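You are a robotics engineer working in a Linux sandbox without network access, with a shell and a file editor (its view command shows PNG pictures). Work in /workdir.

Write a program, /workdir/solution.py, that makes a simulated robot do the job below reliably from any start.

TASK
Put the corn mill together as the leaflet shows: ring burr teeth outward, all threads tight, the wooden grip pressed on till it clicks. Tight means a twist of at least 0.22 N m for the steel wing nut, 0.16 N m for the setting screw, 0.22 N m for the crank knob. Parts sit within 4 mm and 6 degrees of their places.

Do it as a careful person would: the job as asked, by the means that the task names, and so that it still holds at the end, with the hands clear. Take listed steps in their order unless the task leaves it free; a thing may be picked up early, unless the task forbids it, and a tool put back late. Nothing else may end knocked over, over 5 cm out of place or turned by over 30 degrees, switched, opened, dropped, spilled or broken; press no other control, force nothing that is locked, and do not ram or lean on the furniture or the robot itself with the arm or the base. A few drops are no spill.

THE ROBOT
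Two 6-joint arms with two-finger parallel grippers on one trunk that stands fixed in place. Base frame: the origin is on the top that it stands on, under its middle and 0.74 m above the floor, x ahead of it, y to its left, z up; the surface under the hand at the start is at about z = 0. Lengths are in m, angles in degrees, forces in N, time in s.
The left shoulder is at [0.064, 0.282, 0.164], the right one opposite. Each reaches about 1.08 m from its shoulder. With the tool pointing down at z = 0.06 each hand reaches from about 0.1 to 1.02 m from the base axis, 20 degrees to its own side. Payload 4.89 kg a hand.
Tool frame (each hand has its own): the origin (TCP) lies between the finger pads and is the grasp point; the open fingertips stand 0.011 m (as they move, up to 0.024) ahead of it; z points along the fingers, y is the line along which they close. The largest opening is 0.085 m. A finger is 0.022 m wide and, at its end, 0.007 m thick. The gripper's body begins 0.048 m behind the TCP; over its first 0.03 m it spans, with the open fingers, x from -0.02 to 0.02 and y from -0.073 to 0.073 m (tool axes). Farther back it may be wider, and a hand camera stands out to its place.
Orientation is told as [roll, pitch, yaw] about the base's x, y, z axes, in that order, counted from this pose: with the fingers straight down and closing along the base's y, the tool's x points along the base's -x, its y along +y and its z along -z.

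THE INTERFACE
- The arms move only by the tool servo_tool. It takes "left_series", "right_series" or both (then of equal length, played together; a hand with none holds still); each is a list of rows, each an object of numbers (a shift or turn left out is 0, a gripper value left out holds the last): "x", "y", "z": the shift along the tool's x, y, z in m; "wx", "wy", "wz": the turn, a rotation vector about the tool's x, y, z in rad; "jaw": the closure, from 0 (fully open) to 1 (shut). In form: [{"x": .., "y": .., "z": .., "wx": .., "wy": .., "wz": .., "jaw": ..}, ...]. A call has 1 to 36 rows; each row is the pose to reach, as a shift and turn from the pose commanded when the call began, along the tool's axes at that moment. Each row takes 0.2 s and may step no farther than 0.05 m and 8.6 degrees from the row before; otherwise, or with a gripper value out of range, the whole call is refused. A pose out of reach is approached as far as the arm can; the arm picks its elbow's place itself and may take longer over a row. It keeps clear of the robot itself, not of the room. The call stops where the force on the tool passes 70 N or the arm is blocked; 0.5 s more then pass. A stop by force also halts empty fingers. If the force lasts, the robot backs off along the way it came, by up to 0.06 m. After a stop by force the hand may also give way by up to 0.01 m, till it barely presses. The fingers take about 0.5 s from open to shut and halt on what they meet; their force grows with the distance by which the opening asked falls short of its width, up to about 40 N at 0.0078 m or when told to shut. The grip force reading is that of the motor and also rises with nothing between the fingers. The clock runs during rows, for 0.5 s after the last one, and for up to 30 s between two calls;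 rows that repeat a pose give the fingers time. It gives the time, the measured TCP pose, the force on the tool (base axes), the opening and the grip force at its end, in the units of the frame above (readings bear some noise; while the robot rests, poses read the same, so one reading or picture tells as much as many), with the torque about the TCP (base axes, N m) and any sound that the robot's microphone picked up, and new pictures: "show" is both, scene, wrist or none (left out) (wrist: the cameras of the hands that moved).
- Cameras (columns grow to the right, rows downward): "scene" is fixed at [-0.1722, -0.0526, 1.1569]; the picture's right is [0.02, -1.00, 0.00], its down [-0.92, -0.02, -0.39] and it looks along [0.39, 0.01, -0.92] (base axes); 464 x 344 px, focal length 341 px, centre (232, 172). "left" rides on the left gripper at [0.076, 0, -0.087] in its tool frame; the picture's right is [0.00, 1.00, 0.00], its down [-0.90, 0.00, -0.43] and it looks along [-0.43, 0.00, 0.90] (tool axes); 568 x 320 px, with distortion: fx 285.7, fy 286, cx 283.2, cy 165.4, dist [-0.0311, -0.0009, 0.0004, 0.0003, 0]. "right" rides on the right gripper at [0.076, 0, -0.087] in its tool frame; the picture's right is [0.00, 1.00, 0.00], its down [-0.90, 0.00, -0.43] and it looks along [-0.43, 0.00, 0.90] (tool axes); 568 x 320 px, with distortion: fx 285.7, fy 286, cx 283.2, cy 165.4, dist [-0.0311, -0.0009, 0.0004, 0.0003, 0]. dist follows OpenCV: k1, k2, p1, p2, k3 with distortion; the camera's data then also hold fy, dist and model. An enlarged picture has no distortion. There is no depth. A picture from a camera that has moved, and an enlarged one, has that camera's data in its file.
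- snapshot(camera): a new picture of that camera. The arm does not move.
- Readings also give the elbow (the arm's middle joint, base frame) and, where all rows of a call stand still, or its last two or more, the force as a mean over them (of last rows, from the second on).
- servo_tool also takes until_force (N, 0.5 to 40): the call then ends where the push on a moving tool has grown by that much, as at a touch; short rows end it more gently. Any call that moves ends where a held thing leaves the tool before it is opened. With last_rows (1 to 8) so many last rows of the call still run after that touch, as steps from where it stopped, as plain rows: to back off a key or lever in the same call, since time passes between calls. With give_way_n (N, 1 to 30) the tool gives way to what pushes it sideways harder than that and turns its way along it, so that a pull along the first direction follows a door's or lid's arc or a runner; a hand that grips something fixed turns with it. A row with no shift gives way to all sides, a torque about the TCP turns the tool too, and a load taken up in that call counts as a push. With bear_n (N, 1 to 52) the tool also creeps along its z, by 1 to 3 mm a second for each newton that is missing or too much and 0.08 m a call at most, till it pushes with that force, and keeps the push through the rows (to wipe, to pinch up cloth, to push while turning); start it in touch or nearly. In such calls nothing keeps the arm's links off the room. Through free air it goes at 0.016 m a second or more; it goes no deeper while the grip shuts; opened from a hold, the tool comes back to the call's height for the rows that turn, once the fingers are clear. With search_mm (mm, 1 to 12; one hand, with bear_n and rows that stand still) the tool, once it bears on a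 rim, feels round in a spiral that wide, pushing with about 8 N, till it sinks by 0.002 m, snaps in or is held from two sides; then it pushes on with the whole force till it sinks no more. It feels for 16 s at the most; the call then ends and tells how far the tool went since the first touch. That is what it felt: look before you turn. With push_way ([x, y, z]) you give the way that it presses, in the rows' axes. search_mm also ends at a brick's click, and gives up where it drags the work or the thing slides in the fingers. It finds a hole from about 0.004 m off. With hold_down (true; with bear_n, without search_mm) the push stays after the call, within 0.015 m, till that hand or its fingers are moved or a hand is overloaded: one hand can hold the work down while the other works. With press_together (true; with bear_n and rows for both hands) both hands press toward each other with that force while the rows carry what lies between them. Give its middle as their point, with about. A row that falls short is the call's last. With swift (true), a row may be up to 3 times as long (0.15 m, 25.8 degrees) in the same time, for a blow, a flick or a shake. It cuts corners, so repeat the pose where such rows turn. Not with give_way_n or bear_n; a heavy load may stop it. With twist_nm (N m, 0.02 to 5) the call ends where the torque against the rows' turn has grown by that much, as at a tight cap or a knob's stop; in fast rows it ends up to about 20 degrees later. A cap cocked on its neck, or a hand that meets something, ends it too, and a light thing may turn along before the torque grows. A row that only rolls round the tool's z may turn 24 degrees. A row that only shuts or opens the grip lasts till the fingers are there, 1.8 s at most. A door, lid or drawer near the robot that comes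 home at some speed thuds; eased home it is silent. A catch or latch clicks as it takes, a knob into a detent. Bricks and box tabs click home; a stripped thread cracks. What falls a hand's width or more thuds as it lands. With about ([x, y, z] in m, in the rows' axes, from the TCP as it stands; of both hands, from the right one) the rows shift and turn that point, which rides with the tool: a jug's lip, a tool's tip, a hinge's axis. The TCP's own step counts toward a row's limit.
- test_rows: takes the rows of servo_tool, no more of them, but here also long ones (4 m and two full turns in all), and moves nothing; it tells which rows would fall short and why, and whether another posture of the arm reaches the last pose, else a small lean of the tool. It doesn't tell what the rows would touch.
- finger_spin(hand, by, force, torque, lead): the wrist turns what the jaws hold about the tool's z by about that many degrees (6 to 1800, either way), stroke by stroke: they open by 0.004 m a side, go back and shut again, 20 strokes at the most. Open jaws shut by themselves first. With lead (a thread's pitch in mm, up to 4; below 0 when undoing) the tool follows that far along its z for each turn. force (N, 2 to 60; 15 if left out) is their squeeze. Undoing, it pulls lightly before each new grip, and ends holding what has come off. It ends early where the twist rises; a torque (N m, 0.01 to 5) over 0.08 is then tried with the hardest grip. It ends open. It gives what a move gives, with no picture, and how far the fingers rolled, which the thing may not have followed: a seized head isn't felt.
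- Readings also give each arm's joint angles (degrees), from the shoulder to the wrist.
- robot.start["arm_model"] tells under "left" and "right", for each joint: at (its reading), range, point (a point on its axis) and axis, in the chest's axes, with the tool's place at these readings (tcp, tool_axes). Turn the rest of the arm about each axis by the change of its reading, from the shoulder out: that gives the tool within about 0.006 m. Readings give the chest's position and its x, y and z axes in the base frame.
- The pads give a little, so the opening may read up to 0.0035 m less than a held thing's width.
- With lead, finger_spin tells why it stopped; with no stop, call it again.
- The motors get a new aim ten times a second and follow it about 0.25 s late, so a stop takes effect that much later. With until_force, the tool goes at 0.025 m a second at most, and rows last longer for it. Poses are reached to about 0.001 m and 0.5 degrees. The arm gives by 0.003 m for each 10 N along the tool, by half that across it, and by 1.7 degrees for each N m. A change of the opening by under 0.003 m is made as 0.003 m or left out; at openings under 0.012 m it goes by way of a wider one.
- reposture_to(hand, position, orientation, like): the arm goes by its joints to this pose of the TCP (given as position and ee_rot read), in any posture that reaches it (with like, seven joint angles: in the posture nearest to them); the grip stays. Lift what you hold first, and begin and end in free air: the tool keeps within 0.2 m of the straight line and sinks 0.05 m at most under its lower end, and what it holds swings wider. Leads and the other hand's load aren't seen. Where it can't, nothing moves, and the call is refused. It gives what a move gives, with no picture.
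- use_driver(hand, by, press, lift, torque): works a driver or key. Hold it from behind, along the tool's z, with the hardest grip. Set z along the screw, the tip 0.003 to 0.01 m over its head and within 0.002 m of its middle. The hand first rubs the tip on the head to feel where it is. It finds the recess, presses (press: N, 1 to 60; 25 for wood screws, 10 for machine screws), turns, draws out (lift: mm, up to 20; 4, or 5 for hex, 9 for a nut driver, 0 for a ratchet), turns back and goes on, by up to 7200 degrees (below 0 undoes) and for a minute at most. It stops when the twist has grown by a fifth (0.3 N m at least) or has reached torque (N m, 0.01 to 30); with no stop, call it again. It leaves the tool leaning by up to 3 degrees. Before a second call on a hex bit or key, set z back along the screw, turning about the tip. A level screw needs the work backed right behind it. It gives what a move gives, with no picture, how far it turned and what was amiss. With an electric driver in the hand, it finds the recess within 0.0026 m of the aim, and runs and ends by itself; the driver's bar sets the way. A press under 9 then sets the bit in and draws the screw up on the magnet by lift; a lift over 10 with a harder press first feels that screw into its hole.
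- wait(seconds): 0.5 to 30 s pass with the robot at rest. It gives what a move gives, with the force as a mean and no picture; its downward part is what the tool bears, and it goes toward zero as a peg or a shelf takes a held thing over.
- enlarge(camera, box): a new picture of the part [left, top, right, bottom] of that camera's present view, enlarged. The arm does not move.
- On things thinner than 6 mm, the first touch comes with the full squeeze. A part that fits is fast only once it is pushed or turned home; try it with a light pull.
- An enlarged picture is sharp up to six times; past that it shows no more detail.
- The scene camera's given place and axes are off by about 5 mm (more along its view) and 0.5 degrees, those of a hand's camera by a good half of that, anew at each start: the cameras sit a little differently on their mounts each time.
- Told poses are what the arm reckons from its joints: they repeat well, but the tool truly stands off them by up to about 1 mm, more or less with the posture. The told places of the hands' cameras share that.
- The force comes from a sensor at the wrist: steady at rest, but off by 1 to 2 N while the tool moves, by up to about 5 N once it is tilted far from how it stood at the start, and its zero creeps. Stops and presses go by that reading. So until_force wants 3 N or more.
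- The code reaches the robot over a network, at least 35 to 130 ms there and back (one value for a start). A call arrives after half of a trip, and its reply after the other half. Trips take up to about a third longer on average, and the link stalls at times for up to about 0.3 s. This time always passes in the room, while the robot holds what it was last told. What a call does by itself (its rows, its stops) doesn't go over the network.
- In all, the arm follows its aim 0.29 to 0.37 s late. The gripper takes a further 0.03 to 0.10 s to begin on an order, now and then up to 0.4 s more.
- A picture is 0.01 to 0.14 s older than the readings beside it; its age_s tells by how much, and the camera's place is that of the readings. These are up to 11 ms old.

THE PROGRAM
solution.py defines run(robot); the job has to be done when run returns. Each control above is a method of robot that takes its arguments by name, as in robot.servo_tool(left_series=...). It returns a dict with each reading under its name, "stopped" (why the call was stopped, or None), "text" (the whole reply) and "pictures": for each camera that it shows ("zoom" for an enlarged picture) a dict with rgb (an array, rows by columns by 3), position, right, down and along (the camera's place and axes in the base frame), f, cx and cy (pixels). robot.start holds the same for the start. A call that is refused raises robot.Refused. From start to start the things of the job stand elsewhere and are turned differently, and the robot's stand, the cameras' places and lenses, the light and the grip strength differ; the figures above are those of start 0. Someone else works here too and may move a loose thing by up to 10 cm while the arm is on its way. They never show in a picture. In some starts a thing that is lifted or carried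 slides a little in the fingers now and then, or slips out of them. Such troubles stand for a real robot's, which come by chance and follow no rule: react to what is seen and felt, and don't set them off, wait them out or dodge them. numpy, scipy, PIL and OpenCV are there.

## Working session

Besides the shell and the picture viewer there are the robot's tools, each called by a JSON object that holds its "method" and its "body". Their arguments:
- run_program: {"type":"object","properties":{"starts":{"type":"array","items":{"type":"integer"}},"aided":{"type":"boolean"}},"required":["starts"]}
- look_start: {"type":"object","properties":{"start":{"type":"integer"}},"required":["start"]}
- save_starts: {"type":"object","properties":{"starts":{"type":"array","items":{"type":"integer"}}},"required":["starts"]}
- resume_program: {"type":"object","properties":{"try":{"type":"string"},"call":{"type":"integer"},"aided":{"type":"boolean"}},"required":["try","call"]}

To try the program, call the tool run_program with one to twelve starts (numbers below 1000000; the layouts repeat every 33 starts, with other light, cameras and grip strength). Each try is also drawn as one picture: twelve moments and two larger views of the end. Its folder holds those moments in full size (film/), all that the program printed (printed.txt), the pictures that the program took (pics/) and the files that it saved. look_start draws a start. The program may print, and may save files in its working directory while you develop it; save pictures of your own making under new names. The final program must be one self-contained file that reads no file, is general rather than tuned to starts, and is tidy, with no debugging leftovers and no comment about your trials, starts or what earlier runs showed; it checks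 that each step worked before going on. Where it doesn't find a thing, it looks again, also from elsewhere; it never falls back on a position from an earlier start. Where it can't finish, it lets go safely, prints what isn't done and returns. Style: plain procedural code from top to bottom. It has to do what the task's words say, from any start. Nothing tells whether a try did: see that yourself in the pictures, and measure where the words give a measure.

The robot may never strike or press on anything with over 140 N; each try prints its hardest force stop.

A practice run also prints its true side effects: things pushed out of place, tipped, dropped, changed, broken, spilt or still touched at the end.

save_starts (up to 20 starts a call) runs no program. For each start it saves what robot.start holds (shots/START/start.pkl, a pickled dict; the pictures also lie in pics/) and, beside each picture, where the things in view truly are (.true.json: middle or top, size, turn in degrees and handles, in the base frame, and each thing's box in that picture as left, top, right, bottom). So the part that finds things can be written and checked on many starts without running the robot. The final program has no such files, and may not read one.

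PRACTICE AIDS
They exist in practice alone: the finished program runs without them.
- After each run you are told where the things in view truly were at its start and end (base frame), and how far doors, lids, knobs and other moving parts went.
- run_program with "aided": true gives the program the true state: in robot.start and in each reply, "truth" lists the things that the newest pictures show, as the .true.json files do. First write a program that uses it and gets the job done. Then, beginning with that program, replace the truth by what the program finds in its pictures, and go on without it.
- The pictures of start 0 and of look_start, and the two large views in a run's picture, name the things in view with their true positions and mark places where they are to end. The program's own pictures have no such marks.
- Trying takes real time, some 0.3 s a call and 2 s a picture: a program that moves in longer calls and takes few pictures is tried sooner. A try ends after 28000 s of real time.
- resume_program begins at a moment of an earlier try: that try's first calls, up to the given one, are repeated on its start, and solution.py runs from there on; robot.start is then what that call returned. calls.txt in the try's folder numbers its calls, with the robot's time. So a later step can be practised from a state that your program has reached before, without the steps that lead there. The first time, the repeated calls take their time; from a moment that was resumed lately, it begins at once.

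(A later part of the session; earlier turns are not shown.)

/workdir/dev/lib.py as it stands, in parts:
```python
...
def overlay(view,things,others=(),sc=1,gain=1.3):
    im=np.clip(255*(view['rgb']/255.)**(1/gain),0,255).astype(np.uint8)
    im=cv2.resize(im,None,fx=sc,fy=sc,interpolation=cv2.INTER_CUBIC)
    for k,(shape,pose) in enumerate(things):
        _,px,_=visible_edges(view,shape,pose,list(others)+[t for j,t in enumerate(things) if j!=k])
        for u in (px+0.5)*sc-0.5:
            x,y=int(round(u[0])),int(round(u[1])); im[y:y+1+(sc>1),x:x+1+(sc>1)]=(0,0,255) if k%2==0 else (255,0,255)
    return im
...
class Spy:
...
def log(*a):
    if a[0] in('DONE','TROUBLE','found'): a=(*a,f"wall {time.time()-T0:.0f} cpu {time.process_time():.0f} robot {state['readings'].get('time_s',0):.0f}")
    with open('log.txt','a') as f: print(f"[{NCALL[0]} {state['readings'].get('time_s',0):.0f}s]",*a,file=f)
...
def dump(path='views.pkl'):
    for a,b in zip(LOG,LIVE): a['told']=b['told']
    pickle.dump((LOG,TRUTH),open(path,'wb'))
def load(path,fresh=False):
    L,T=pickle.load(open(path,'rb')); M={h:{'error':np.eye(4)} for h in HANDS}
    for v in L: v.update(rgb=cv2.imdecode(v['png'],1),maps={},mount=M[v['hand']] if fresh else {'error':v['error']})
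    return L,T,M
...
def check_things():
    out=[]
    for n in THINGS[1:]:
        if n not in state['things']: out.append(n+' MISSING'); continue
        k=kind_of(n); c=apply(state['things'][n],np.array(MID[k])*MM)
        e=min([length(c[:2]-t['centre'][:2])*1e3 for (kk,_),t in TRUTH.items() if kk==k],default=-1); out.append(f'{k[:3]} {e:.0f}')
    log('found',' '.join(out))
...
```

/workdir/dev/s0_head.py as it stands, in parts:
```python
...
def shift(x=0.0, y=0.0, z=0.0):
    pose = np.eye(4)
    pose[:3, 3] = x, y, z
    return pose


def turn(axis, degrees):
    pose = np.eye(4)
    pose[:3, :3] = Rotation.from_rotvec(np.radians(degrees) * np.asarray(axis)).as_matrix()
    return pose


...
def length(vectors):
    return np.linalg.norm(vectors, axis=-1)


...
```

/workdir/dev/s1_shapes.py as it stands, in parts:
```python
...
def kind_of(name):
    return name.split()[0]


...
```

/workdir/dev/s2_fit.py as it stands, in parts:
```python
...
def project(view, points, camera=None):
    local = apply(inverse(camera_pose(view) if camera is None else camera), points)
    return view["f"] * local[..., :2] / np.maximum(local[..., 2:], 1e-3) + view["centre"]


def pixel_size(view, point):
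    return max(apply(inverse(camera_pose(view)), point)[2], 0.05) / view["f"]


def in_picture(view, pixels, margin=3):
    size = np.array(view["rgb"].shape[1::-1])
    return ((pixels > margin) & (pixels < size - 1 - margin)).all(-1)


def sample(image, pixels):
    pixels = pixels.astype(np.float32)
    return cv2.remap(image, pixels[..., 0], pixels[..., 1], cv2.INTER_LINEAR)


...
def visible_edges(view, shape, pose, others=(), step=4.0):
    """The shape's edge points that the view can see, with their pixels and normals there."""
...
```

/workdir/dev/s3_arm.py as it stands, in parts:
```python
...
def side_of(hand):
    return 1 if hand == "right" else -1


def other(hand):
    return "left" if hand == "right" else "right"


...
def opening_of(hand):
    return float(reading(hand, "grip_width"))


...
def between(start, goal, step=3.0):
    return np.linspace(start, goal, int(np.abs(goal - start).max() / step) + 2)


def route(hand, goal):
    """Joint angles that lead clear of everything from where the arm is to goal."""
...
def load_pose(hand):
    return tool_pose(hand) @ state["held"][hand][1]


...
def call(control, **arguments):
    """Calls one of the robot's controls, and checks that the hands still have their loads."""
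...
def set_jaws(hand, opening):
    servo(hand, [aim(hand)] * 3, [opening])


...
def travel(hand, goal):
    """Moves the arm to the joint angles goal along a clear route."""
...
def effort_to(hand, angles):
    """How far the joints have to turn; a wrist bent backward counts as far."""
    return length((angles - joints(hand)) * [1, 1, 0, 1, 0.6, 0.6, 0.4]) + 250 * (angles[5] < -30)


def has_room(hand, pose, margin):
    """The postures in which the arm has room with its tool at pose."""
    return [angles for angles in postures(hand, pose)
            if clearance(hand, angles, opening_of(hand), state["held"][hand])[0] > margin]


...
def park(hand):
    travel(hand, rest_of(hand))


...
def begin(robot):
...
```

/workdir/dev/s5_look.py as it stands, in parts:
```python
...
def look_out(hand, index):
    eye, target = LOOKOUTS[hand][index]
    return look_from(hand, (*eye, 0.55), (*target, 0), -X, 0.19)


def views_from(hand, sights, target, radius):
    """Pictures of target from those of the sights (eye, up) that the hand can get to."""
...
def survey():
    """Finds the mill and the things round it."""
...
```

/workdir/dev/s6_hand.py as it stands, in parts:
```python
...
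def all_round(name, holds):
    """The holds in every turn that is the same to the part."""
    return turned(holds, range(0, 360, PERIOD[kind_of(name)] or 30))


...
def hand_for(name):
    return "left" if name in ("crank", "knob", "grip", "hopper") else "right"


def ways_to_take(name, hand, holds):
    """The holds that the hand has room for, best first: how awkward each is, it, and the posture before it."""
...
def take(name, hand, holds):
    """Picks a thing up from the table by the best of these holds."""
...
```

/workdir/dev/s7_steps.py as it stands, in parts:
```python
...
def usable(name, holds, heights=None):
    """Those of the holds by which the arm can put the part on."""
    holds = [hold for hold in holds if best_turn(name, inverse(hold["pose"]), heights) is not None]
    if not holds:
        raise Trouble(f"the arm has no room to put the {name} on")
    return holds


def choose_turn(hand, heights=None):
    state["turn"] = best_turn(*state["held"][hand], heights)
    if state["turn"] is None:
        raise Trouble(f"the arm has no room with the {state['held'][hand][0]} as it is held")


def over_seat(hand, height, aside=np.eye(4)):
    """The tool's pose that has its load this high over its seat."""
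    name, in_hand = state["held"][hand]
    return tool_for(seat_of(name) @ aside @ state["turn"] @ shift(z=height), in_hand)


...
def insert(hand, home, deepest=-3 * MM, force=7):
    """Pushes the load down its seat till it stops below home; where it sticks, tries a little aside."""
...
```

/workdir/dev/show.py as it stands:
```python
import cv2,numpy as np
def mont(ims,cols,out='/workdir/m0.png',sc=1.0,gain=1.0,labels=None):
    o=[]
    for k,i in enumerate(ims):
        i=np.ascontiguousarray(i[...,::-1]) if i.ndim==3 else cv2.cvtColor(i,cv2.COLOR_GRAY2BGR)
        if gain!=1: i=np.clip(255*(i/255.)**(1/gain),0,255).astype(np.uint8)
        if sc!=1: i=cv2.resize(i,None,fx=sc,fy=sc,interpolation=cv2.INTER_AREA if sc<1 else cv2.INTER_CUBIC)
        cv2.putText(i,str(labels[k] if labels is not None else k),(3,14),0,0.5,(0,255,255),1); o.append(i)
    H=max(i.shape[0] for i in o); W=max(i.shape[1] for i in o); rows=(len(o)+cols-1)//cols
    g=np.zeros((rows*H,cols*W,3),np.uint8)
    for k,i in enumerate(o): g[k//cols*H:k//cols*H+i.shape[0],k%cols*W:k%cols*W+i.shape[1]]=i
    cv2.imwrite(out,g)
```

View /workdir/m0.png

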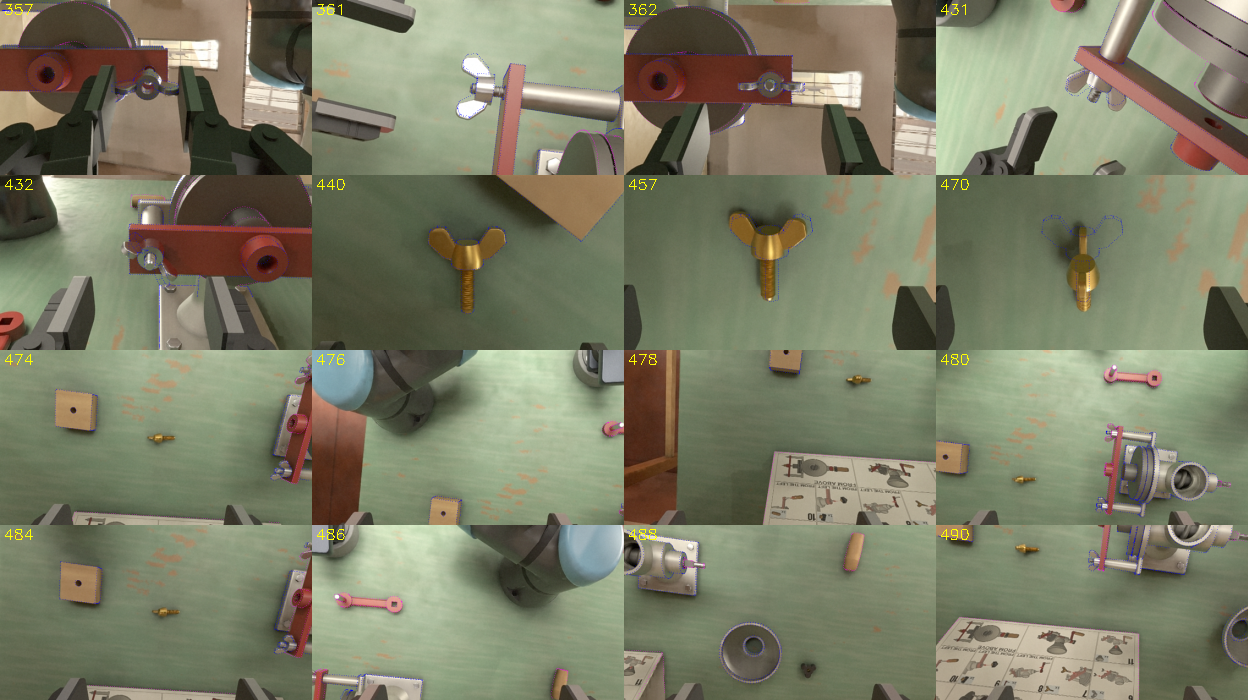

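```bash
cd /workdir && cat > solution.py <<'EOF'
import sys; sys.path.insert(0,'/workdir/dev')
from lib import *
import lib
def nominal(n): return state['things']['mill'] if n=='mill' else nominal(SEATS[n]['carrier'])@SEATS[n]['pose']
lib.seat_of=nominal
def run(robot):
    begin(Spy(robot))
    rng=np.random.default_rng(int(abs(robot.start['left_position'][0])*1e4))
    try:
        survey(); check_things()
        for (k,c),t in TRUTH.items():
            if k=='leaflet': state['things']['leaflet']=shift(*c[:2])@turn(Z,t['yaw']+90)
        for n in SEATS:
            h=hand_for(n)
            try:
                holds=all_round(n,usable(n,HOLDS[kind_of(n)]))
                if n not in state['things'] or not ways_to_take(n,h,holds): log('SKIP',n); continue
                take(n,h,holds); choose_turn(h)
                goal=min(has_room(h,over_seat(h,SEATS[n]['clear']),0.004),key=lambda a:effort_to(h,a))
                c=route(h,goal); path=np.vstack([between(a,b,1) for a,b in zip(c,c[1:])]); f=rng.uniform(0.1,1)
                travel(h,path[int(f*(len(path)-1))]); p=load_pose(h)
                state['held'][h]=None; set_jaws(h,opening_of(h)+0.008); call('wait',seconds=1.0); set_jaws(h,WIDE_OPEN); park(h)
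                log('DROP',n,round(f,2),p[:3,3].round(3),round(np.degrees(np.arccos(p[2,2]))))
            except Trouble as e:
                log('TROUBLE',n,e); state['held'][h]=None; set_jaws(h,WIDE_OPEN); park(h)
        TRUTH.clear(); log('LOOKOUTS')
        for h in HANDS:
            park(other(h))
            for i in range(3): look_out(h,i)
        for (k,c),t in list(TRUTH.items()):
            if k in ('leaflet','block'): continue
            h='left' if c[1]>0.05 else 'right'; c=np.array(c); log('REST',k,c,t['yaw'],t['tilt'],t.get('size'))
            try:
                park(other(h)); views_from(h,[(np.clip(c+(-0.04,0,0.3),(0.18,-0.33,0),(0.45,0.33,1)),-X),(np.clip(c+(0.1,0.1*side_of(h),0.3),(0.25,-0.33,0),(0.5,0.33,1)),X)],c,0.09)
            except Trouble as e: log('TROUBLE',e)
    except Trouble as e: log('TROUBLE',e)
    finally: dump()
EOF
```

```text
(no output)
```

{"method": "run_program", "body": {"starts": [2,3,4,6,7,8,9,10,12,16], "aided": true}}

```text
start 2: the program ran to its end; ended at 741 s after 347 calls; force stops 0; side effects: none; picture: runs/035_start2/film.png
truly, at the start (base frame, m): ring burr middle [0.494, 0.026, 0.005], turned -23.0 degrees; mill auger middle [0.459, -0.174, 0.02], turned -11.0 degrees; hub burr middle [0.29, -0.263, 0.015], turned 178.0 degrees; mill yoke middle [0.222, -0.08, 0.01], turned 176.0 degrees; corn mill crank middle [0.146, 0.075, 0.03], turned 174.0 degrees; corn hopper middle [0.305, 0.235, 0.045], turned 109.0 degrees; steel wing nut middle [0.336, -0.149, 0.009], turned 117.0 degrees; steel wing nut middle [0.322, -0.056, 0.009], turned 44.0 degrees; setting screw middle [0.189, -0.331, 0.009], turned -64.0 degrees; crank knob middle [0.253, 0.439, 0.01], turned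 37.0 degrees; crank grip middle [0.433, 0.326, 0.015], turned 65.0 degrees
truly, at the end (base frame, m):

start 3: the program ran to its end; ended at 628 s after 296 calls; force stops 0; side effects: corn nut on the floor; picture: runs/035_start3/film.png
truly, at the start (base frame, m): ring burr middle [0.126, -0.08, 0.005], turned -63.0 degrees; mill auger middle [0.513, -0.073, 0.02], turned -7.0 degrees; hub burr middle [0.223, -0.246, 0.015], turned -176.0 degrees; mill yoke middle [0.41, -0.124, 0.01], turned -1.0 degrees; corn mill crank middle [0.505, 0.191, 0.03], turned 46.0 degrees; corn hopper middle [0.331, 0.287, 0.045], turned 53.0 degrees; steel wing nut middle [0.22, 0.175, 0.009], turned 3.0 degrees; steel wing nut middle [0.303, -0.008, 0.009], turned -152.0 degrees; setting screw middle [0.319, -0.129, 0.009], turned -127.0 degrees; crank knob middle [0.217, 0.115, 0.01], turned -30.0 degrees; crank grip middle [0.338, 0.567, 0.015], turned 129.0 degrees; leaflet middle [0.691, -0.114, 0.133], turned -88.0 degrees
truly, at the end (base frame, m): mill auger middle [0.572, -0.032, 0.02], turned -10.0 degrees; hub burr middle [0.506, -0.003, 0.015], turned -132.0 degrees; mill yoke middle [0.234, -0.02, 0.01], turned -84.0 degrees; corn mill crank middle [0.505, 0.191, 0.03], turned 46.0 degrees; corn hopper middle [0.424, 0.378, 0.04], turned 16.0 degrees; setting screw middle [0.367, -0.082, 0.008], turned -170.0 degrees; crank knob middle [0.127, 0.179, 0.016], turned -58.0 degrees; crank grip middle [0.338, 0.567, 0.015], turned 129.0 degrees

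start 4: the program ran to its end; ended at 622 s after 271 calls; force stops 0; side effects: none; picture: runs/035_start4/film.png
truly, at the start (base frame, m): ring burr middle [0.255, 0.262, 0.005], turned -145.0 degrees; mill auger middle [0.405, -0.104, 0.02], turned 28.0 degrees; hub burr middle [0.123, -0.131, 0.015], turned -115.0 degrees; mill yoke middle [0.482, -0.329, 0.01], turned -22.0 degrees; corn mill crank middle [0.124, 0.152, 0.03], turned 78.0 degrees; corn hopper middle [0.446, 0.398, 0.045], turned 90.0 degrees; steel wing nut middle [0.513, 0.123, 0.009], turned 70.0 degrees; steel wing nut middle [0.505, 0.033, 0.009], turned -104.0 degrees; setting screw middle [0.351, -0.338, 0.008], turned 39.0 degrees; crank knob middle [0.362, 0.204, 0.01], turned 99.0 degrees; crank grip middle [0.416, 0.252, 0.015], turned -92.0 degrees; leaflet middle [0.667, -0.094, 0.133], turned -95.0 degrees
truly, at the end (base frame, m): ring burr middle [0.127, 0.058, 0.012], turned 69.0 degrees; mill auger middle [0.484, -0.115, 0.02], turned 157.0 degrees; hub burr middle [0.261, -0.185, 0.015], turned -167.0 degrees; mill yoke middle [0.275, 0.023, 0.01], turned -156.0 degrees; corn mill crank middle [0.125, 0.154, 0.03], turned 78.0 degrees; corn hopper middle [0.512, 0.473, 0.04], turned 90.0 degrees; steel wing nut middle [0.443, -0.063, 0.007], turned 27.0 degrees; steel wing nut middle [0.428, -0.004, 0.007], turned -113.0 degrees; crank knob middle [0.363, 0.383, 0.01], turned 142.0 degrees; crank grip middle [0.42, 0.19, 0.014], turned 149.0 degrees; leaflet middle [0.667, -0.094, 0.133], turned -95.0 degrees

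start 6: the program ran to its end; ended at 655 s after 310 calls; force stops 0; side effects: none; picture: runs/035_start6/film.png
truly, at the start (base frame, m): ring burr middle [0.301, -0.164, 0.005], turned -177.0 degrees; mill auger middle [0.428, -0.243, 0.02], turned 0.0 degrees; hub burr middle [0.08, -0.257, 0.015], turned 40.0 degrees; mill yoke middle [0.503, -0.145, 0.01], turned -169.0 degrees; corn mill crank middle [0.45, 0.282, 0.03], turned -15.0 degrees; corn hopper middle [0.416, 0.16, 0.045], turned 167.0 degrees; steel wing nut middle [0.461, 0.039, 0.009], turned 126.0 degrees; setting screw middle [0.247, -0.432, 0.009], turned 121.0 degrees; crank knob middle [0.192, 0.187, 0.01], turned 153.0 degrees; crank grip middle [0.318, 0.373, 0.015], turned -44.0 degrees; leaflet middle [0.666, -0.218, 0.133], turned -95.0 degrees; screw block middle [0.366, -0.427, 0.018], turned -90.0 degrees
truly, at the end (base frame, m): ring burr middle [0.234, -0.164, 0.005], turned 164.0 degrees; mill auger middle [0.399, -0.215, 0.02], turned 2.0 degrees; hub burr middle [0.524, -0.098, 0.025], turned -34.0 degrees; mill yoke middle [0.503, -0.146, 0.01], turned -169.0 degrees; corn mill crank middle [0.45, 0.282, 0.03], turned -15.0 degrees; corn hopper middle [0.575, 0.142, 0.04], turned 139.0 degrees; steel wing nut middle [0.455, 0.029, 0.009], turned -156.0 degrees; steel wing nut middle [0.273, 0.15, 0.007], turned -86.0 degrees; setting screw middle [0.27, -0.428, 0.008], turned -132.0 degrees; crank knob middle [0.22, 0.14, 0.016], turned 167.0 degrees; crank grip middle [0.318, 0.373, 0.015], turned -44.0 degrees

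start 7: the program ran to its end; ended at 686 s after 315 calls; force stops 0; side effects: corn burr was dropped, not set down; corn yoke was dropped, not set down; corn auger was dropped, not set down; picture: runs/035_start7/film.png
truly, at the start (base frame, m): ring burr middle [0.372, -0.312, 0.005], turned -176.0 degrees; mill auger middle [0.503, -0.18, 0.02], turned -1.0 degrees; hub burr middle [0.134, -0.283, 0.015], turned -97.0 degrees; mill yoke middle [0.505, 0.074, 0.01], turned -98.0 degrees; corn mill crank middle [0.138, -0.04, 0.03], turned 58.0 degrees; corn hopper middle [0.446, 0.202, 0.045], turned 50.0 degrees; steel wing nut middle [0.207, 0.222, 0.009], turned 176.0 degrees; steel wing nut middle [0.241, -0.125, 0.009], turned 95.0 degrees; setting screw middle [0.375, -0.147, 0.009], turned 0.0 degrees; crank knob middle [0.153, 0.106, 0.01], turned 7.0 degrees; crank grip middle [0.509, 0.335, 0.015], turned 170.0 degrees; leaflet middle [0.668, -0.317, 0.133], turned -91.0 degrees
truly, at the end (base frame, m): ring burr middle [0.297, -0.174, 0.005], turned 167.0 degrees; mill auger middle [0.558, -0.167, 0.02], turned -5.0 degrees; hub burr middle [0.606, -0.476, 0.022], turned 55.0 degrees; mill yoke middle [0.505, -0.274, 0.01], turned -170.0 degrees; corn mill crank middle [0.138, -0.04, 0.03], turned 58.0 degrees; corn hopper middle [0.571, 0.279, 0.04], turned 42.0 degrees; steel wing nut middle [0.271, 0.207, 0.006], turned 149.0 degrees; setting screw middle [0.316, -0.066, 0.008], turned 58.0 degrees; crank knob middle [0.2, 0.044, 0.01], turned -88.0 degrees; crank grip middle [0.509, 0.335, 0.015], turned 170.0 degrees

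start 8: the program ran to its end; ended at 594 s after 268 calls; force stops 0; side effects: corn hopper was dropped, not set down; corn auger was dropped, not set down; corn yoke was dropped, not set down; corn burr was dropped, not set down; picture: runs/035_start8/film.png
truly, at the start (base frame, m): ring burr middle [0.223, -0.243, 0.005], turned -58.0 degrees; mill auger middle [0.496, -0.38, 0.02], turned 24.0 degrees; hub burr middle [0.063, -0.19, 0.015], turned 75.0 degrees; mill yoke middle [0.516, -0.103, 0.01], turned 105.0 degrees; corn mill crank middle [0.169, 0.174, 0.03], turned 59.0 degrees; corn hopper middle [0.319, 0.178, 0.045], turned 85.0 degrees; steel wing nut middle [0.386, -0.219, 0.009], turned 139.0 degrees; setting screw middle [0.318, -0.433, 0.009], turned 114.0 degrees; crank knob middle [0.347, 0.375, 0.01], turned 63.0 degrees; crank grip middle [0.224, -0.096, 0.015], turned -60.0 degrees; screw block middle [0.406, -0.508, 0.018], turned -83.0 degrees; leaflet middle [0.705, -0.345, 0.133], turned -91.0 degrees
truly, at the end (base frame, m): ring burr middle [0.231, -0.234, 0.005], turned -44.0 degrees; mill auger middle [0.592, -0.321, 0.02], turned 2.0 degrees; hub burr middle [0.082, -0.205, 0.015], turned 76.0 degrees; mill yoke middle [0.473, -0.327, 0.01], turned 130.0 degrees; corn mill crank middle [0.169, 0.174, 0.03], turned 59.0 degrees; corn hopper middle [0.421, -0.068, 0.04], turned -162.0 degrees; steel wing nut middle [0.399, -0.23, 0.009], turned -171.0 degrees; steel wing nut middle [0.343, -0.236, 0.007], turned 69.0 degrees; setting screw middle [0.324, -0.319, 0.008], turned 76.0 degrees; crank knob middle [0.464, 0.071, 0.01], turned 39.0 degrees; crank grip middle [0.224, -0.096, 0.015], turned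 -60.0 degrees; leaflet middle [0.705, -0.345, 0.133], turned -91.0 degrees; screw block middle [0.406, -0.508, 0.018], turned -83.0 degrees

start 9: the program ran to its end; ended at 389 s after 182 calls; force stops 0; side effects: none; picture: runs/035_start9/film.png
truly, at the start (base frame, m): ring burr middle [0.222, -0.081, 0.005], turned 151.0 degrees; mill auger middle [0.482, -0.198, 0.02], turned 9.0 degrees; hub burr middle [0.244, -0.31, 0.015], turned 165.0 degrees; mill yoke middle [0.39, -0.25, 0.01], turned 35.0 degrees; corn mill crank middle [0.134, 0.202, 0.03], turned -4.0 degrees; corn hopper middle [0.422, 0.276, 0.045], turned 131.0 degrees; steel wing nut middle [0.433, 0.143, 0.009], turned 30.0 degrees; steel wing nut middle [0.159, 0.01, 0.009], turned -45.0 degrees; setting screw middle [0.383, -0.425, 0.008], turned 58.0 degrees; crank knob middle [0.484, 0.031, 0.01], turned -32.0 degrees; crank grip middle [0.29, 0.391, 0.015], turned 152.0 degrees; leaflet middle [0.669, -0.234, 0.133], turned -91.0 degrees; screw block middle [0.437, -0.393, 0.018], turned -69.0 degrees
truly, at the end (base frame, m):

start 10: the program ran to its end; ended at 538 s after 263 calls; force stops 0; side effects: corn hopper was dropped, not set down; corn burr was dropped, not set down; corn auger was dropped, not set down; picture: runs/035_start10/film.png
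truly, at the start (base frame, m): ring burr middle [0.14, 0.006, 0.005], turned 30.0 degrees; mill auger middle [0.449, -0.187, 0.02], turned -2.0 degrees; hub burr middle [0.319, -0.04, 0.015], turned 166.0 degrees; mill yoke middle [0.267, -0.189, 0.01], turned 26.0 degrees; corn mill crank middle [0.467, 0.238, 0.03], turned 153.0 degrees; corn hopper middle [0.381, 0.392, 0.045], turned 111.0 degrees; steel wing nut middle [0.531, 0.054, 0.009], turned -178.0 degrees; steel wing nut middle [0.478, 0.068, 0.009], turned -20.0 degrees; setting screw middle [0.16, -0.188, 0.009], turned -2.0 degrees; crank knob middle [0.35, 0.208, 0.01], turned -157.0 degrees; crank grip middle [0.185, 0.148, 0.015], turned -166.0 degrees
truly, at the end (base frame, m):

start 12: the program ran to its end; ended at 403 s after 197 calls; force stops 0; side effects: none; picture: runs/035_start12/film.png
truly, at the start (base frame, m): ring burr middle [0.232, -0.218, 0.005], turned 88.0 degrees; mill auger middle [0.402, -0.268, 0.02], turned -3.0 degrees; hub burr middle [0.22, -0.369, 0.015], turned -62.0 degrees; mill yoke middle [0.381, -0.109, 0.01], turned 113.0 degrees; corn mill crank middle [0.333, 0.134, 0.03], turned -12.0 degrees; corn hopper middle [0.122, 0.159, 0.045], turned -163.0 degrees; steel wing nut middle [0.248, 0.042, 0.009], turned -109.0 degrees; setting screw middle [0.444, -0.414, 0.009], turned -37.0 degrees; crank knob middle [0.461, 0.278, 0.01], turned 76.0 degrees; crank grip middle [0.261, 0.362, 0.015], turned -95.0 degrees; leaflet middle [0.616, -0.201, 0.133], turned -85.0 degrees; screw block middle [0.36, -0.442, 0.018], turned -92.0 degrees
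truly, at the end (base frame, m):

start 16: the program ran to its end; ended at 838 s after 384 calls; force stops 0; side effects: corn hopper was dropped, not set down; corn yoke was dropped, not set down; corn auger was dropped, not set down; corn ring was dropped, not set down; corn crank was dropped, not set down; picture: runs/035_start16/film.png
truly, at the start (base frame, m): mill auger middle [0.495, -0.143, 0.02], turned 18.0 degrees; hub burr middle [0.136, -0.257, 0.015], turned -33.0 degrees; mill yoke middle [0.209, -0.105, 0.01], turned 135.0 degrees; corn mill crank middle [0.508, 0.166, 0.03], turned 75.0 degrees; corn hopper middle [0.456, 0.353, 0.045], turned -132.0 degrees; setting screw middle [0.453, 0.003, 0.009], turned -16.0 degrees; crank knob middle [0.324, 0.24, 0.01], turned -3.0 degrees; crank grip middle [0.209, 0.4, 0.015], turned 37.0 degrees; leaflet middle [0.669, -0.174, 0.133], turned -84.0 degrees
truly, at the end (base frame, m):
```

```bash
cd /workdir; grep -h -E 'TROUBLE' runs/035*/log.txt | cut -d' ' -f3- | sed 's/wall.*//' | sort | uniq -c; grep -h SKIP runs/035*/log.txt | cut -d' ' -f4 | sort | uniq -c | tr '\n' ' '; grep -h REST runs/035_start2/log.txt | head -5
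```

```text
      7 TROUBLE crank the arm has no room to put the crank on 
      5 TROUBLE grip the arm has no room to put the grip on 
      1 TROUBLE knob the knob has slipped out of the fingers 
      1 TROUBLE nut 1 the nut 1 can't be picked up 
      1 TROUBLE nut 2 the nut 2 can't be picked up 
      2 TROUBLE nut 2 the nut 2 has slipped out of the fingers 
      1 TROUBLE ring the ring has slipped out of the fingers 
      1 TROUBLE screw neither hand can get at the screw 
      3 TROUBLE yoke the yoke can't be picked up 
      1 grip       2 nut       4 screw       1 yoke 
```

```bash
cd /workdir && tail -3 runs/035_start2/log.txt | cut -c1-200; ls runs/035_start2; cat runs/035_start2/printed.txt | tail -5; for r in runs/035*; do echo $r $(grep -c REST $r/log.txt) $(ls $r | tr '\n' ' '); done; grep -h -B7 "can't be picked" runs/035*/log.txt | cut -c1-170 | head -48
```

```text
[328 704s] closed 0.0048 (-0.20 0.10 -0.60 | 0.01 -0.28 0.01) [1.  0.7 0.4]
[334 718s] DROP hopper 0.26 [0.349 0.218 0.114] 4
[334 718s] LOOKOUTS
calls.txt
film
film.png
log.txt
pics
printed.txt
snaps.pkl
solution.py
views.pkl
runs/035_start10 0 calls.txt film film.png log.txt pics printed.txt snaps.pkl solution.py views.pkl
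runs/035_start12 0 calls.txt film film.png log.txt pics printed.txt solution.py views.pkl
runs/035_start16 10 calls.txt film film.png log.txt pics printed.txt snaps.pkl solution.py views.pkl
runs/035_start2 0 calls.txt film film.png log.txt pics printed.txt snaps.pkl solution.py views.pkl
runs/035_start3 11 calls.txt film film.png log.txt pics printed.txt snaps.pkl solution.py views.pkl
runs/035_start4 11 calls.txt film film.png log.txt pics printed.txt snaps.pkl solution.py views.pkl
runs/035_start6 11 calls.txt film film.png log.txt pics printed.txt snaps.pkl solution.py views.pkl
runs/035_start7 11 calls.txt film film.png log.txt pics printed.txt snaps.pkl solution.py views.pkl
runs/035_start8 11 calls.txt film film.png log.txt pics printed.txt snaps.pkl solution.py views.pkl
runs/035_start9 0 calls.txt film film.png log.txt pics printed.txt snaps.pkl solution.py views.pkl
[118 246s] closed 0.048 (0.31 -0.54 -13.33 | -0.01 0.21 -0.23) [0.4 2.5 2.2]
[123 254s] close yoke (0.09 -0.37 -0.01 | -0.11 0.05 -0.07) 0.75 [ 35.8 -11.7   0.  142.  128.  101.7 -79.7]
[129 264s] closed 0.0484 (-0.05 -0.55 -12.59 | 0.38 0.10 0.06) [-0.3  0.8  2.8]
[135 276s] close yoke (-0.31 -2.04 -0.03 | 0.26 0.02 -0.01) 0.74 [  9.6 -21.8   0.  147.6 121.7  78.7  73.5]
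[141 286s] closed 0.048 (0.45 0.19 -13.22 | -0.04 -0.06 0.07) [1.  2.1 2.2]
[146 293s] close yoke (-0.10 -0.31 0.03 | 0.04 0.02 0.01) 0.74 [ 35.1 -12.2   0.  142.5 128.3 101.7  99.3]
[152 303s] closed 0.0484 (-0.08 0.43 -12.73 | -0.36 0.00 -0.12) [ 0.5 -0.7  3.6]
[154 306s] TROUBLE yoke the yoke can't be picked up wall 323 cpu 21 robot 306
--
[109 235s] DROP yoke 0.49 [ 0.281 -0.049  0.158] 71
[113 245s] close nut 1 (5.59 -1.49 0.01 | 0.02 0.04 -6.98) 0.23 [ 54.4   8.5   0.  121.8 130.1  89.9  65.5]
[138 297s] close nut 1 (0.13 2.85 0.01 | 0.01 0.05 -7.04) 0.11 [  24.5   32.     0.    89.8   87.8   67.6 -151. ]
[163 350s] close nut 1 (-2.02 3.20 0.01 | -0.02 0.01 -6.19) 0.12 [  24.8   32.4    0.    89.1   86.9   68.2 -151.8]
[188 403s] close nut 1 (1.96 3.44 0.01 | -0.00 -0.00 1.08) 0.1 [  23.6   31.2    0.    91.3   89.1   67.  -149.5]
[207 446s] close nut 1 (-3.96 -0.03 -0.03 | 0.01 -0.02 16.64) 0.16 [  25.1   33.2    0.    87.6   86.    69.4 -153. ]
[226 488s] close nut 1 (-0.43 2.39 -0.01 | 0.02 -0.01 6.72) 0.12 [  23.8   31.8    0.    90.2   88.5   66.8 -149.4]
[226 488s] TROUBLE nut 1 the nut 1 can't be picked up wall 465 cpu 34 robot 488
--
[113 241s] closed 0.0479 (-0.25 -0.25 -3.59 | 0.32 0.03 0.29) [-0.2 -0.4  0.2]
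[118 249s] close yoke (-0.15 0.17 -0.00 | -0.15 0.03 0.00) 0.91 [ 54.6   0.    0.  130.2 122.7  99.1 -51.1]
[124 259s] closed 0.0479 (-0.60 -0.51 -3.73 | 0.33 -0.03 0.05) [ 0.1 -0.6  1.5]
[129 267s] close yoke (0.14 -0.00 0.02 | -0.03 0.01 0.01) 0.88 [ 36.1 -14.    0.  145.6 135.9  79.  -69.6]
[135 277s] closed 0.0479 (0.27 0.08 -3.63 | 0.08 0.14 0.13) [-0.5 -1.1  2.1]
[141 290s] close yoke (-0.79 -1.90 -0.03 | 0.24 0.00 0.02) 0.91 [ 36.  -13.8   0.  145.7 136.2  78.9 110.3]
[147 300s] closed 0.0479 (-0.42 0.15 -3.91 | -0.05 0.12 -0.05) [-0.3 -1.2  1.9]
[149 305s] TROUBLE yoke the yoke can't be picked up wall 302 cpu 20 robot 305
--
[184 383s] DROP nut 1 0.37 [ 0.391 -0.214  0.066] 34
[187 389s] close nut 2 (3.64 0.89 -0.00 | 0.02 0.01 -10.96) 0.12 [ 24.4  -4.6   0.  135.7 131.1  90.3  -3.1]
[210 436s] close nut 2 (0.02 1.32 0.01 | -0.04 -0.08 16.47) 0.24 [ 28.2  -0.9   0.  132.2 131.4  90.2 -59.3]
[218 453s] close nut 2 (0.56 -3.18 -0.01 | -0.06 -0.04 10.49) 0.22 [  28.    -1.     0.   132.3  131.6   90.  -116.6]
[243 508s] close nut 2 (1.32 -0.87 0.01 | 0.02 0.00 6.69) 0.18 [  28.2   -1.     0.   132.3  131.7   90.1 -103.9]
[251 526s] close nut 2 (1.31 -2.22 0.01 | 0.01 -0.01 4.64) 0.22 [  28.2   -0.9    0.   132.1  131.3   90.1 -120.5]
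[259 546s] close nut 2 (0.55 -2.61 0.01 | 0.04 0.00 0.55) 0.2 [  28.1   -0.8    0.   132.1  131.6   90.  -122. ]
[259 546s] TROUBLE nut 2 the nut 2 can't be picked up wall 495 cpu 33 robot 546
--
[120 251s] closed 0.0483 (0.17 0.41 -18.16 | -0.51 -0.04 -0.02) [-0.6 -0.9  2.8]
[125 258s] close yoke (-1.70 0.09 0.01 | -0.05 -0.06 1.82) 0.38 [  9.2  11.9   0.  118.9 130.1  78.1  87.4]
[131 268s] closed 0.0488 (0.73 1.32 -19.50 | -0.32 0.02 -0.10) [1.1 1.2 3.7]
[136 275s] close yoke (1.78 0.13 -0.00 | 0.04 -0.00 -1.86) 0.55 [  3.1  11.8   0.  120.8 128.6  68.6  78.7]
[142 284s] closed 0.0483 (-0.42 -0.19 -18.51 | -0.24 -0.03 -0.20) [0.9 0.  1.1]
[148 297s] close yoke (0.50 1.90 -0.04 | -0.09 0.01 -0.04) 0.59 [  9.1  11.9   0.  118.9 130.1  77.8 -92.7]
[154 306s] closed 0.0488 (-0.73 -0.50 -18.50 | 0.53 0.04 -0.10) [1.2 0.  2. ]
[156 310s] TROUBLE yoke the yoke can't be picked up wall 304 cpu 19 robot 310
```

```bash
cd /workdir && grep -h REST runs/035*/log.txt | sed -E 's/[][]/ /g' | awk '{printf "%s z%.0f t%s\n",$4,$7*1000,$9}' | sort | uniq -c | awk '{a[$2]=a[$2]" "$1"x("$3","$4")"} END{for(k in a)print k,a[k]}'; cat > dev/t.py <<'EOF'
from lib import *
ims=[]
for s in (2,9,10,12,16,4):
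    L,T,M=load(f'/workdir/runs/035_start{s}/views.pkl')
    n=[int(l[1:].split()[0]) for l in open(f'/workdir/runs/035_start{s}/log.txt') if 'LOOKOUTS' in l][0]
    V=[v for v in L if v['id']>n][:6]
    W,H=620,400; acc=np.zeros((H,W,3),np.float32); wt=np.zeros((H,W),np.float32)
    g=np.dstack(np.meshgrid(np.arange(W),np.arange(H))); P=np.dstack([0.76-g[...,1]*.002,0.62-g[...,0]*.002,0*g[...,0]+.01])
    for v in V:
        px=project(v,P); w=in_picture(v,px)/(1+length(px-v['rgb'].shape[1::-1]*np.array(.5)))
        im=sample(cv2.GaussianBlur(v['rgb'],(0,0),.8),px); m=w>wt; acc[m]=im[m]; wt[m]=w[m]
    ims.append(acc.astype(np.uint8))
mont(ims,2,sc=1,labels=[2,9,10,12,16,4])
EOF
cd dev; python t.py
```

```text
yoke  5x(z10,t0) 1x(z14,t21)
nut  1x(z-734,t119) 1x(z17,t89) 1x(z6,t119) 5x(z7,t95) 4x(z9,t0)
hopper  6x(z40,t64)
auger  6x(z20,t90)
ring  1x(z12,t10) 4x(z5,t0)
hub  2x(z15,t0) 1x(z15,t180) 1x(z22,t10) 1x(z22,t147) 1x(z25,t13)
knob  3x(z10,t180) 1x(z12,t90) 1x(z16,t56) 1x(z16,t90)
crank  6x(z30,t0)
screw  6x(z8,t90)
grip  2x(z14,t88) 4x(z15,t90)
```

View /workdir/m0.png

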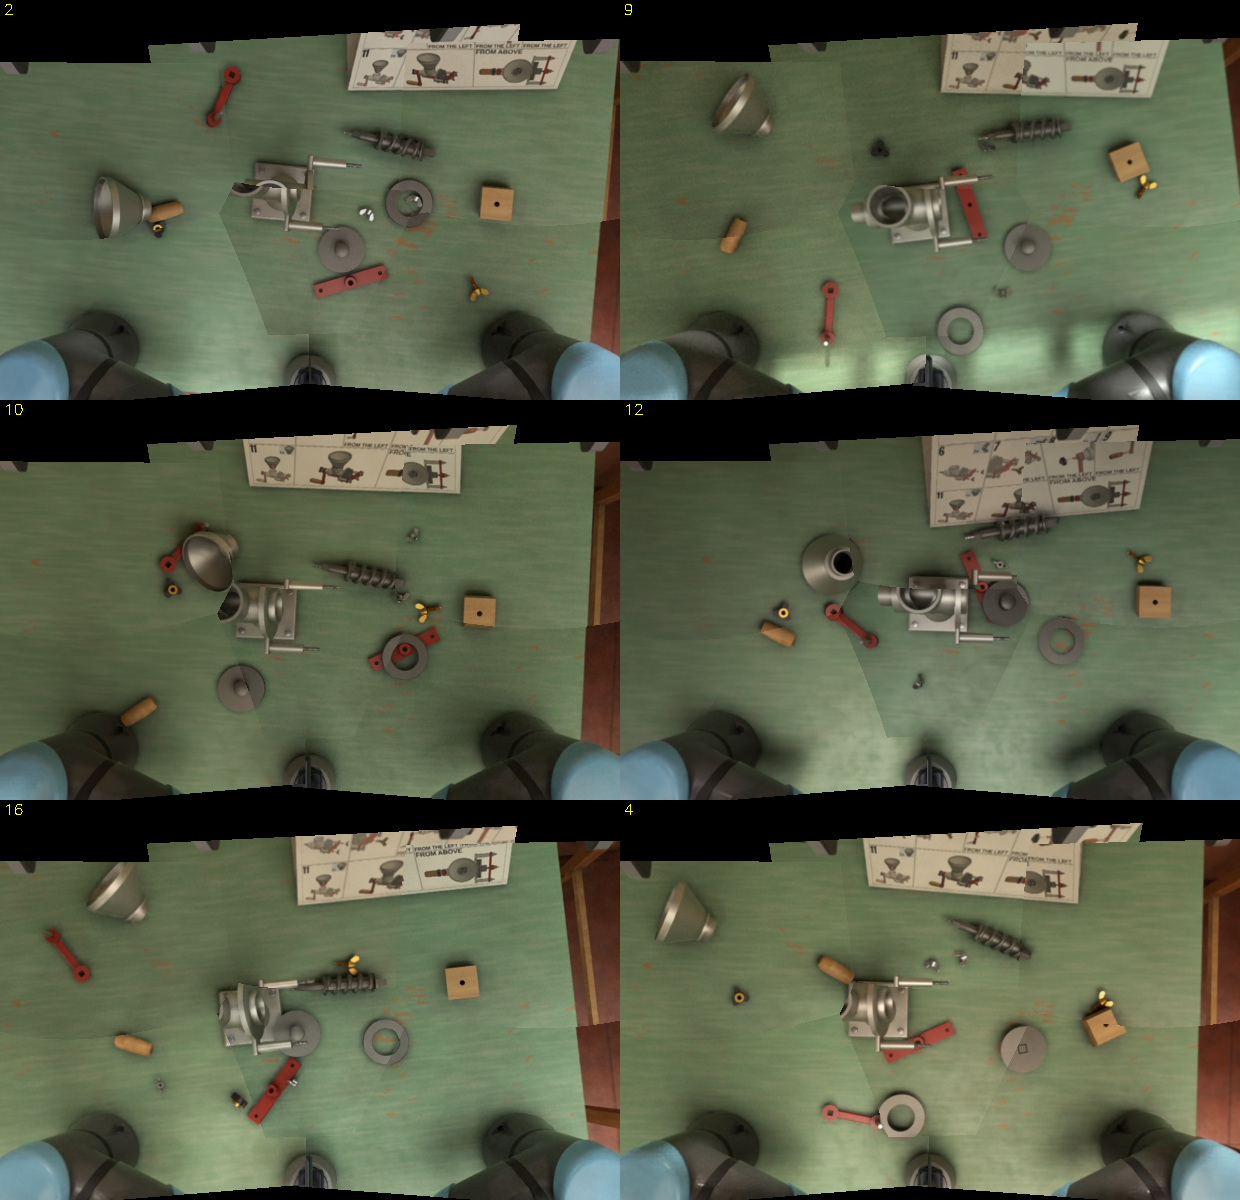

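```bash
cd /workdir
cat > dev/drops.py <<'EOF'
from lib import *
import re
def cases(starts=(3,4,6,7,8,16)):
    for s in starts:
        L,T,M=load(f'/workdir/runs/035_start{s}/views.pkl')
        lines=open(f'/workdir/runs/035_start{s}/log.txt').read().split('\n')
        n0=[int(l[1:].split()[0]) for l in lines if 'LOOKOUTS' in l][0]
        far=[v for v in L if v['id']>n0][:6]
        R=[l for l in lines if 'REST' in l]; ids=[int(l[1:].split()[0]) for l in R]+[1e9]
        for l,a,b in zip(R,ids,ids[1:]):
            w=l.replace('[',' ').replace(']',' ').split()
            yield s,w[3],np.array(w[4:7],float),float(w[7]),float(w[8]),[v for v in L if a<v['id']<=b],far
def crop(v,c,r,im=None,size=200):
    im=overlay(v,[]) if im is None else im; u=project(v,c); h=r/pixel_size(v,c); k=size/2/h
    return cv2.warpAffine(im,np.array([[k,0,size/2-k*u[0]],[0,k,size/2-k*u[1]]]),(size,size),flags=cv2.INTER_CUBIC)
def crop_over(v,c,r,things,size=200):
    im=crop(v,c,r,None,size); u=project(v,c); k=size/2/(r/pixel_size(v,c))
    for sh,p in things:
        for x,y in ((visible_edges(v,sh,p,(),3/k)[1]-u)*k+size/2).round().astype(int):
            if 0<=x<size and 0<=y<size: im[y,x]=(255,0,255)
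    return im
EOF
cat > dev/t.py <<'EOF'
from drops import *
ims=[];lab=[]
for s,k,c,yaw,tilt,V,far in cases():
    if k in('knob','nut'):
        for v in V[:2 if k=='knob' else 1]: ims.append(crop(v,c,0.028)); lab.append(f'{s} t{tilt:.0f}')
print(V[0]['rgb'].shape)
o=np.argsort([0]*len(ims),kind='stable')
mont(ims,6,sc=1,labels=lab)
EOF
cd dev; python t.py
```

```text
(319, 568, 3)
```

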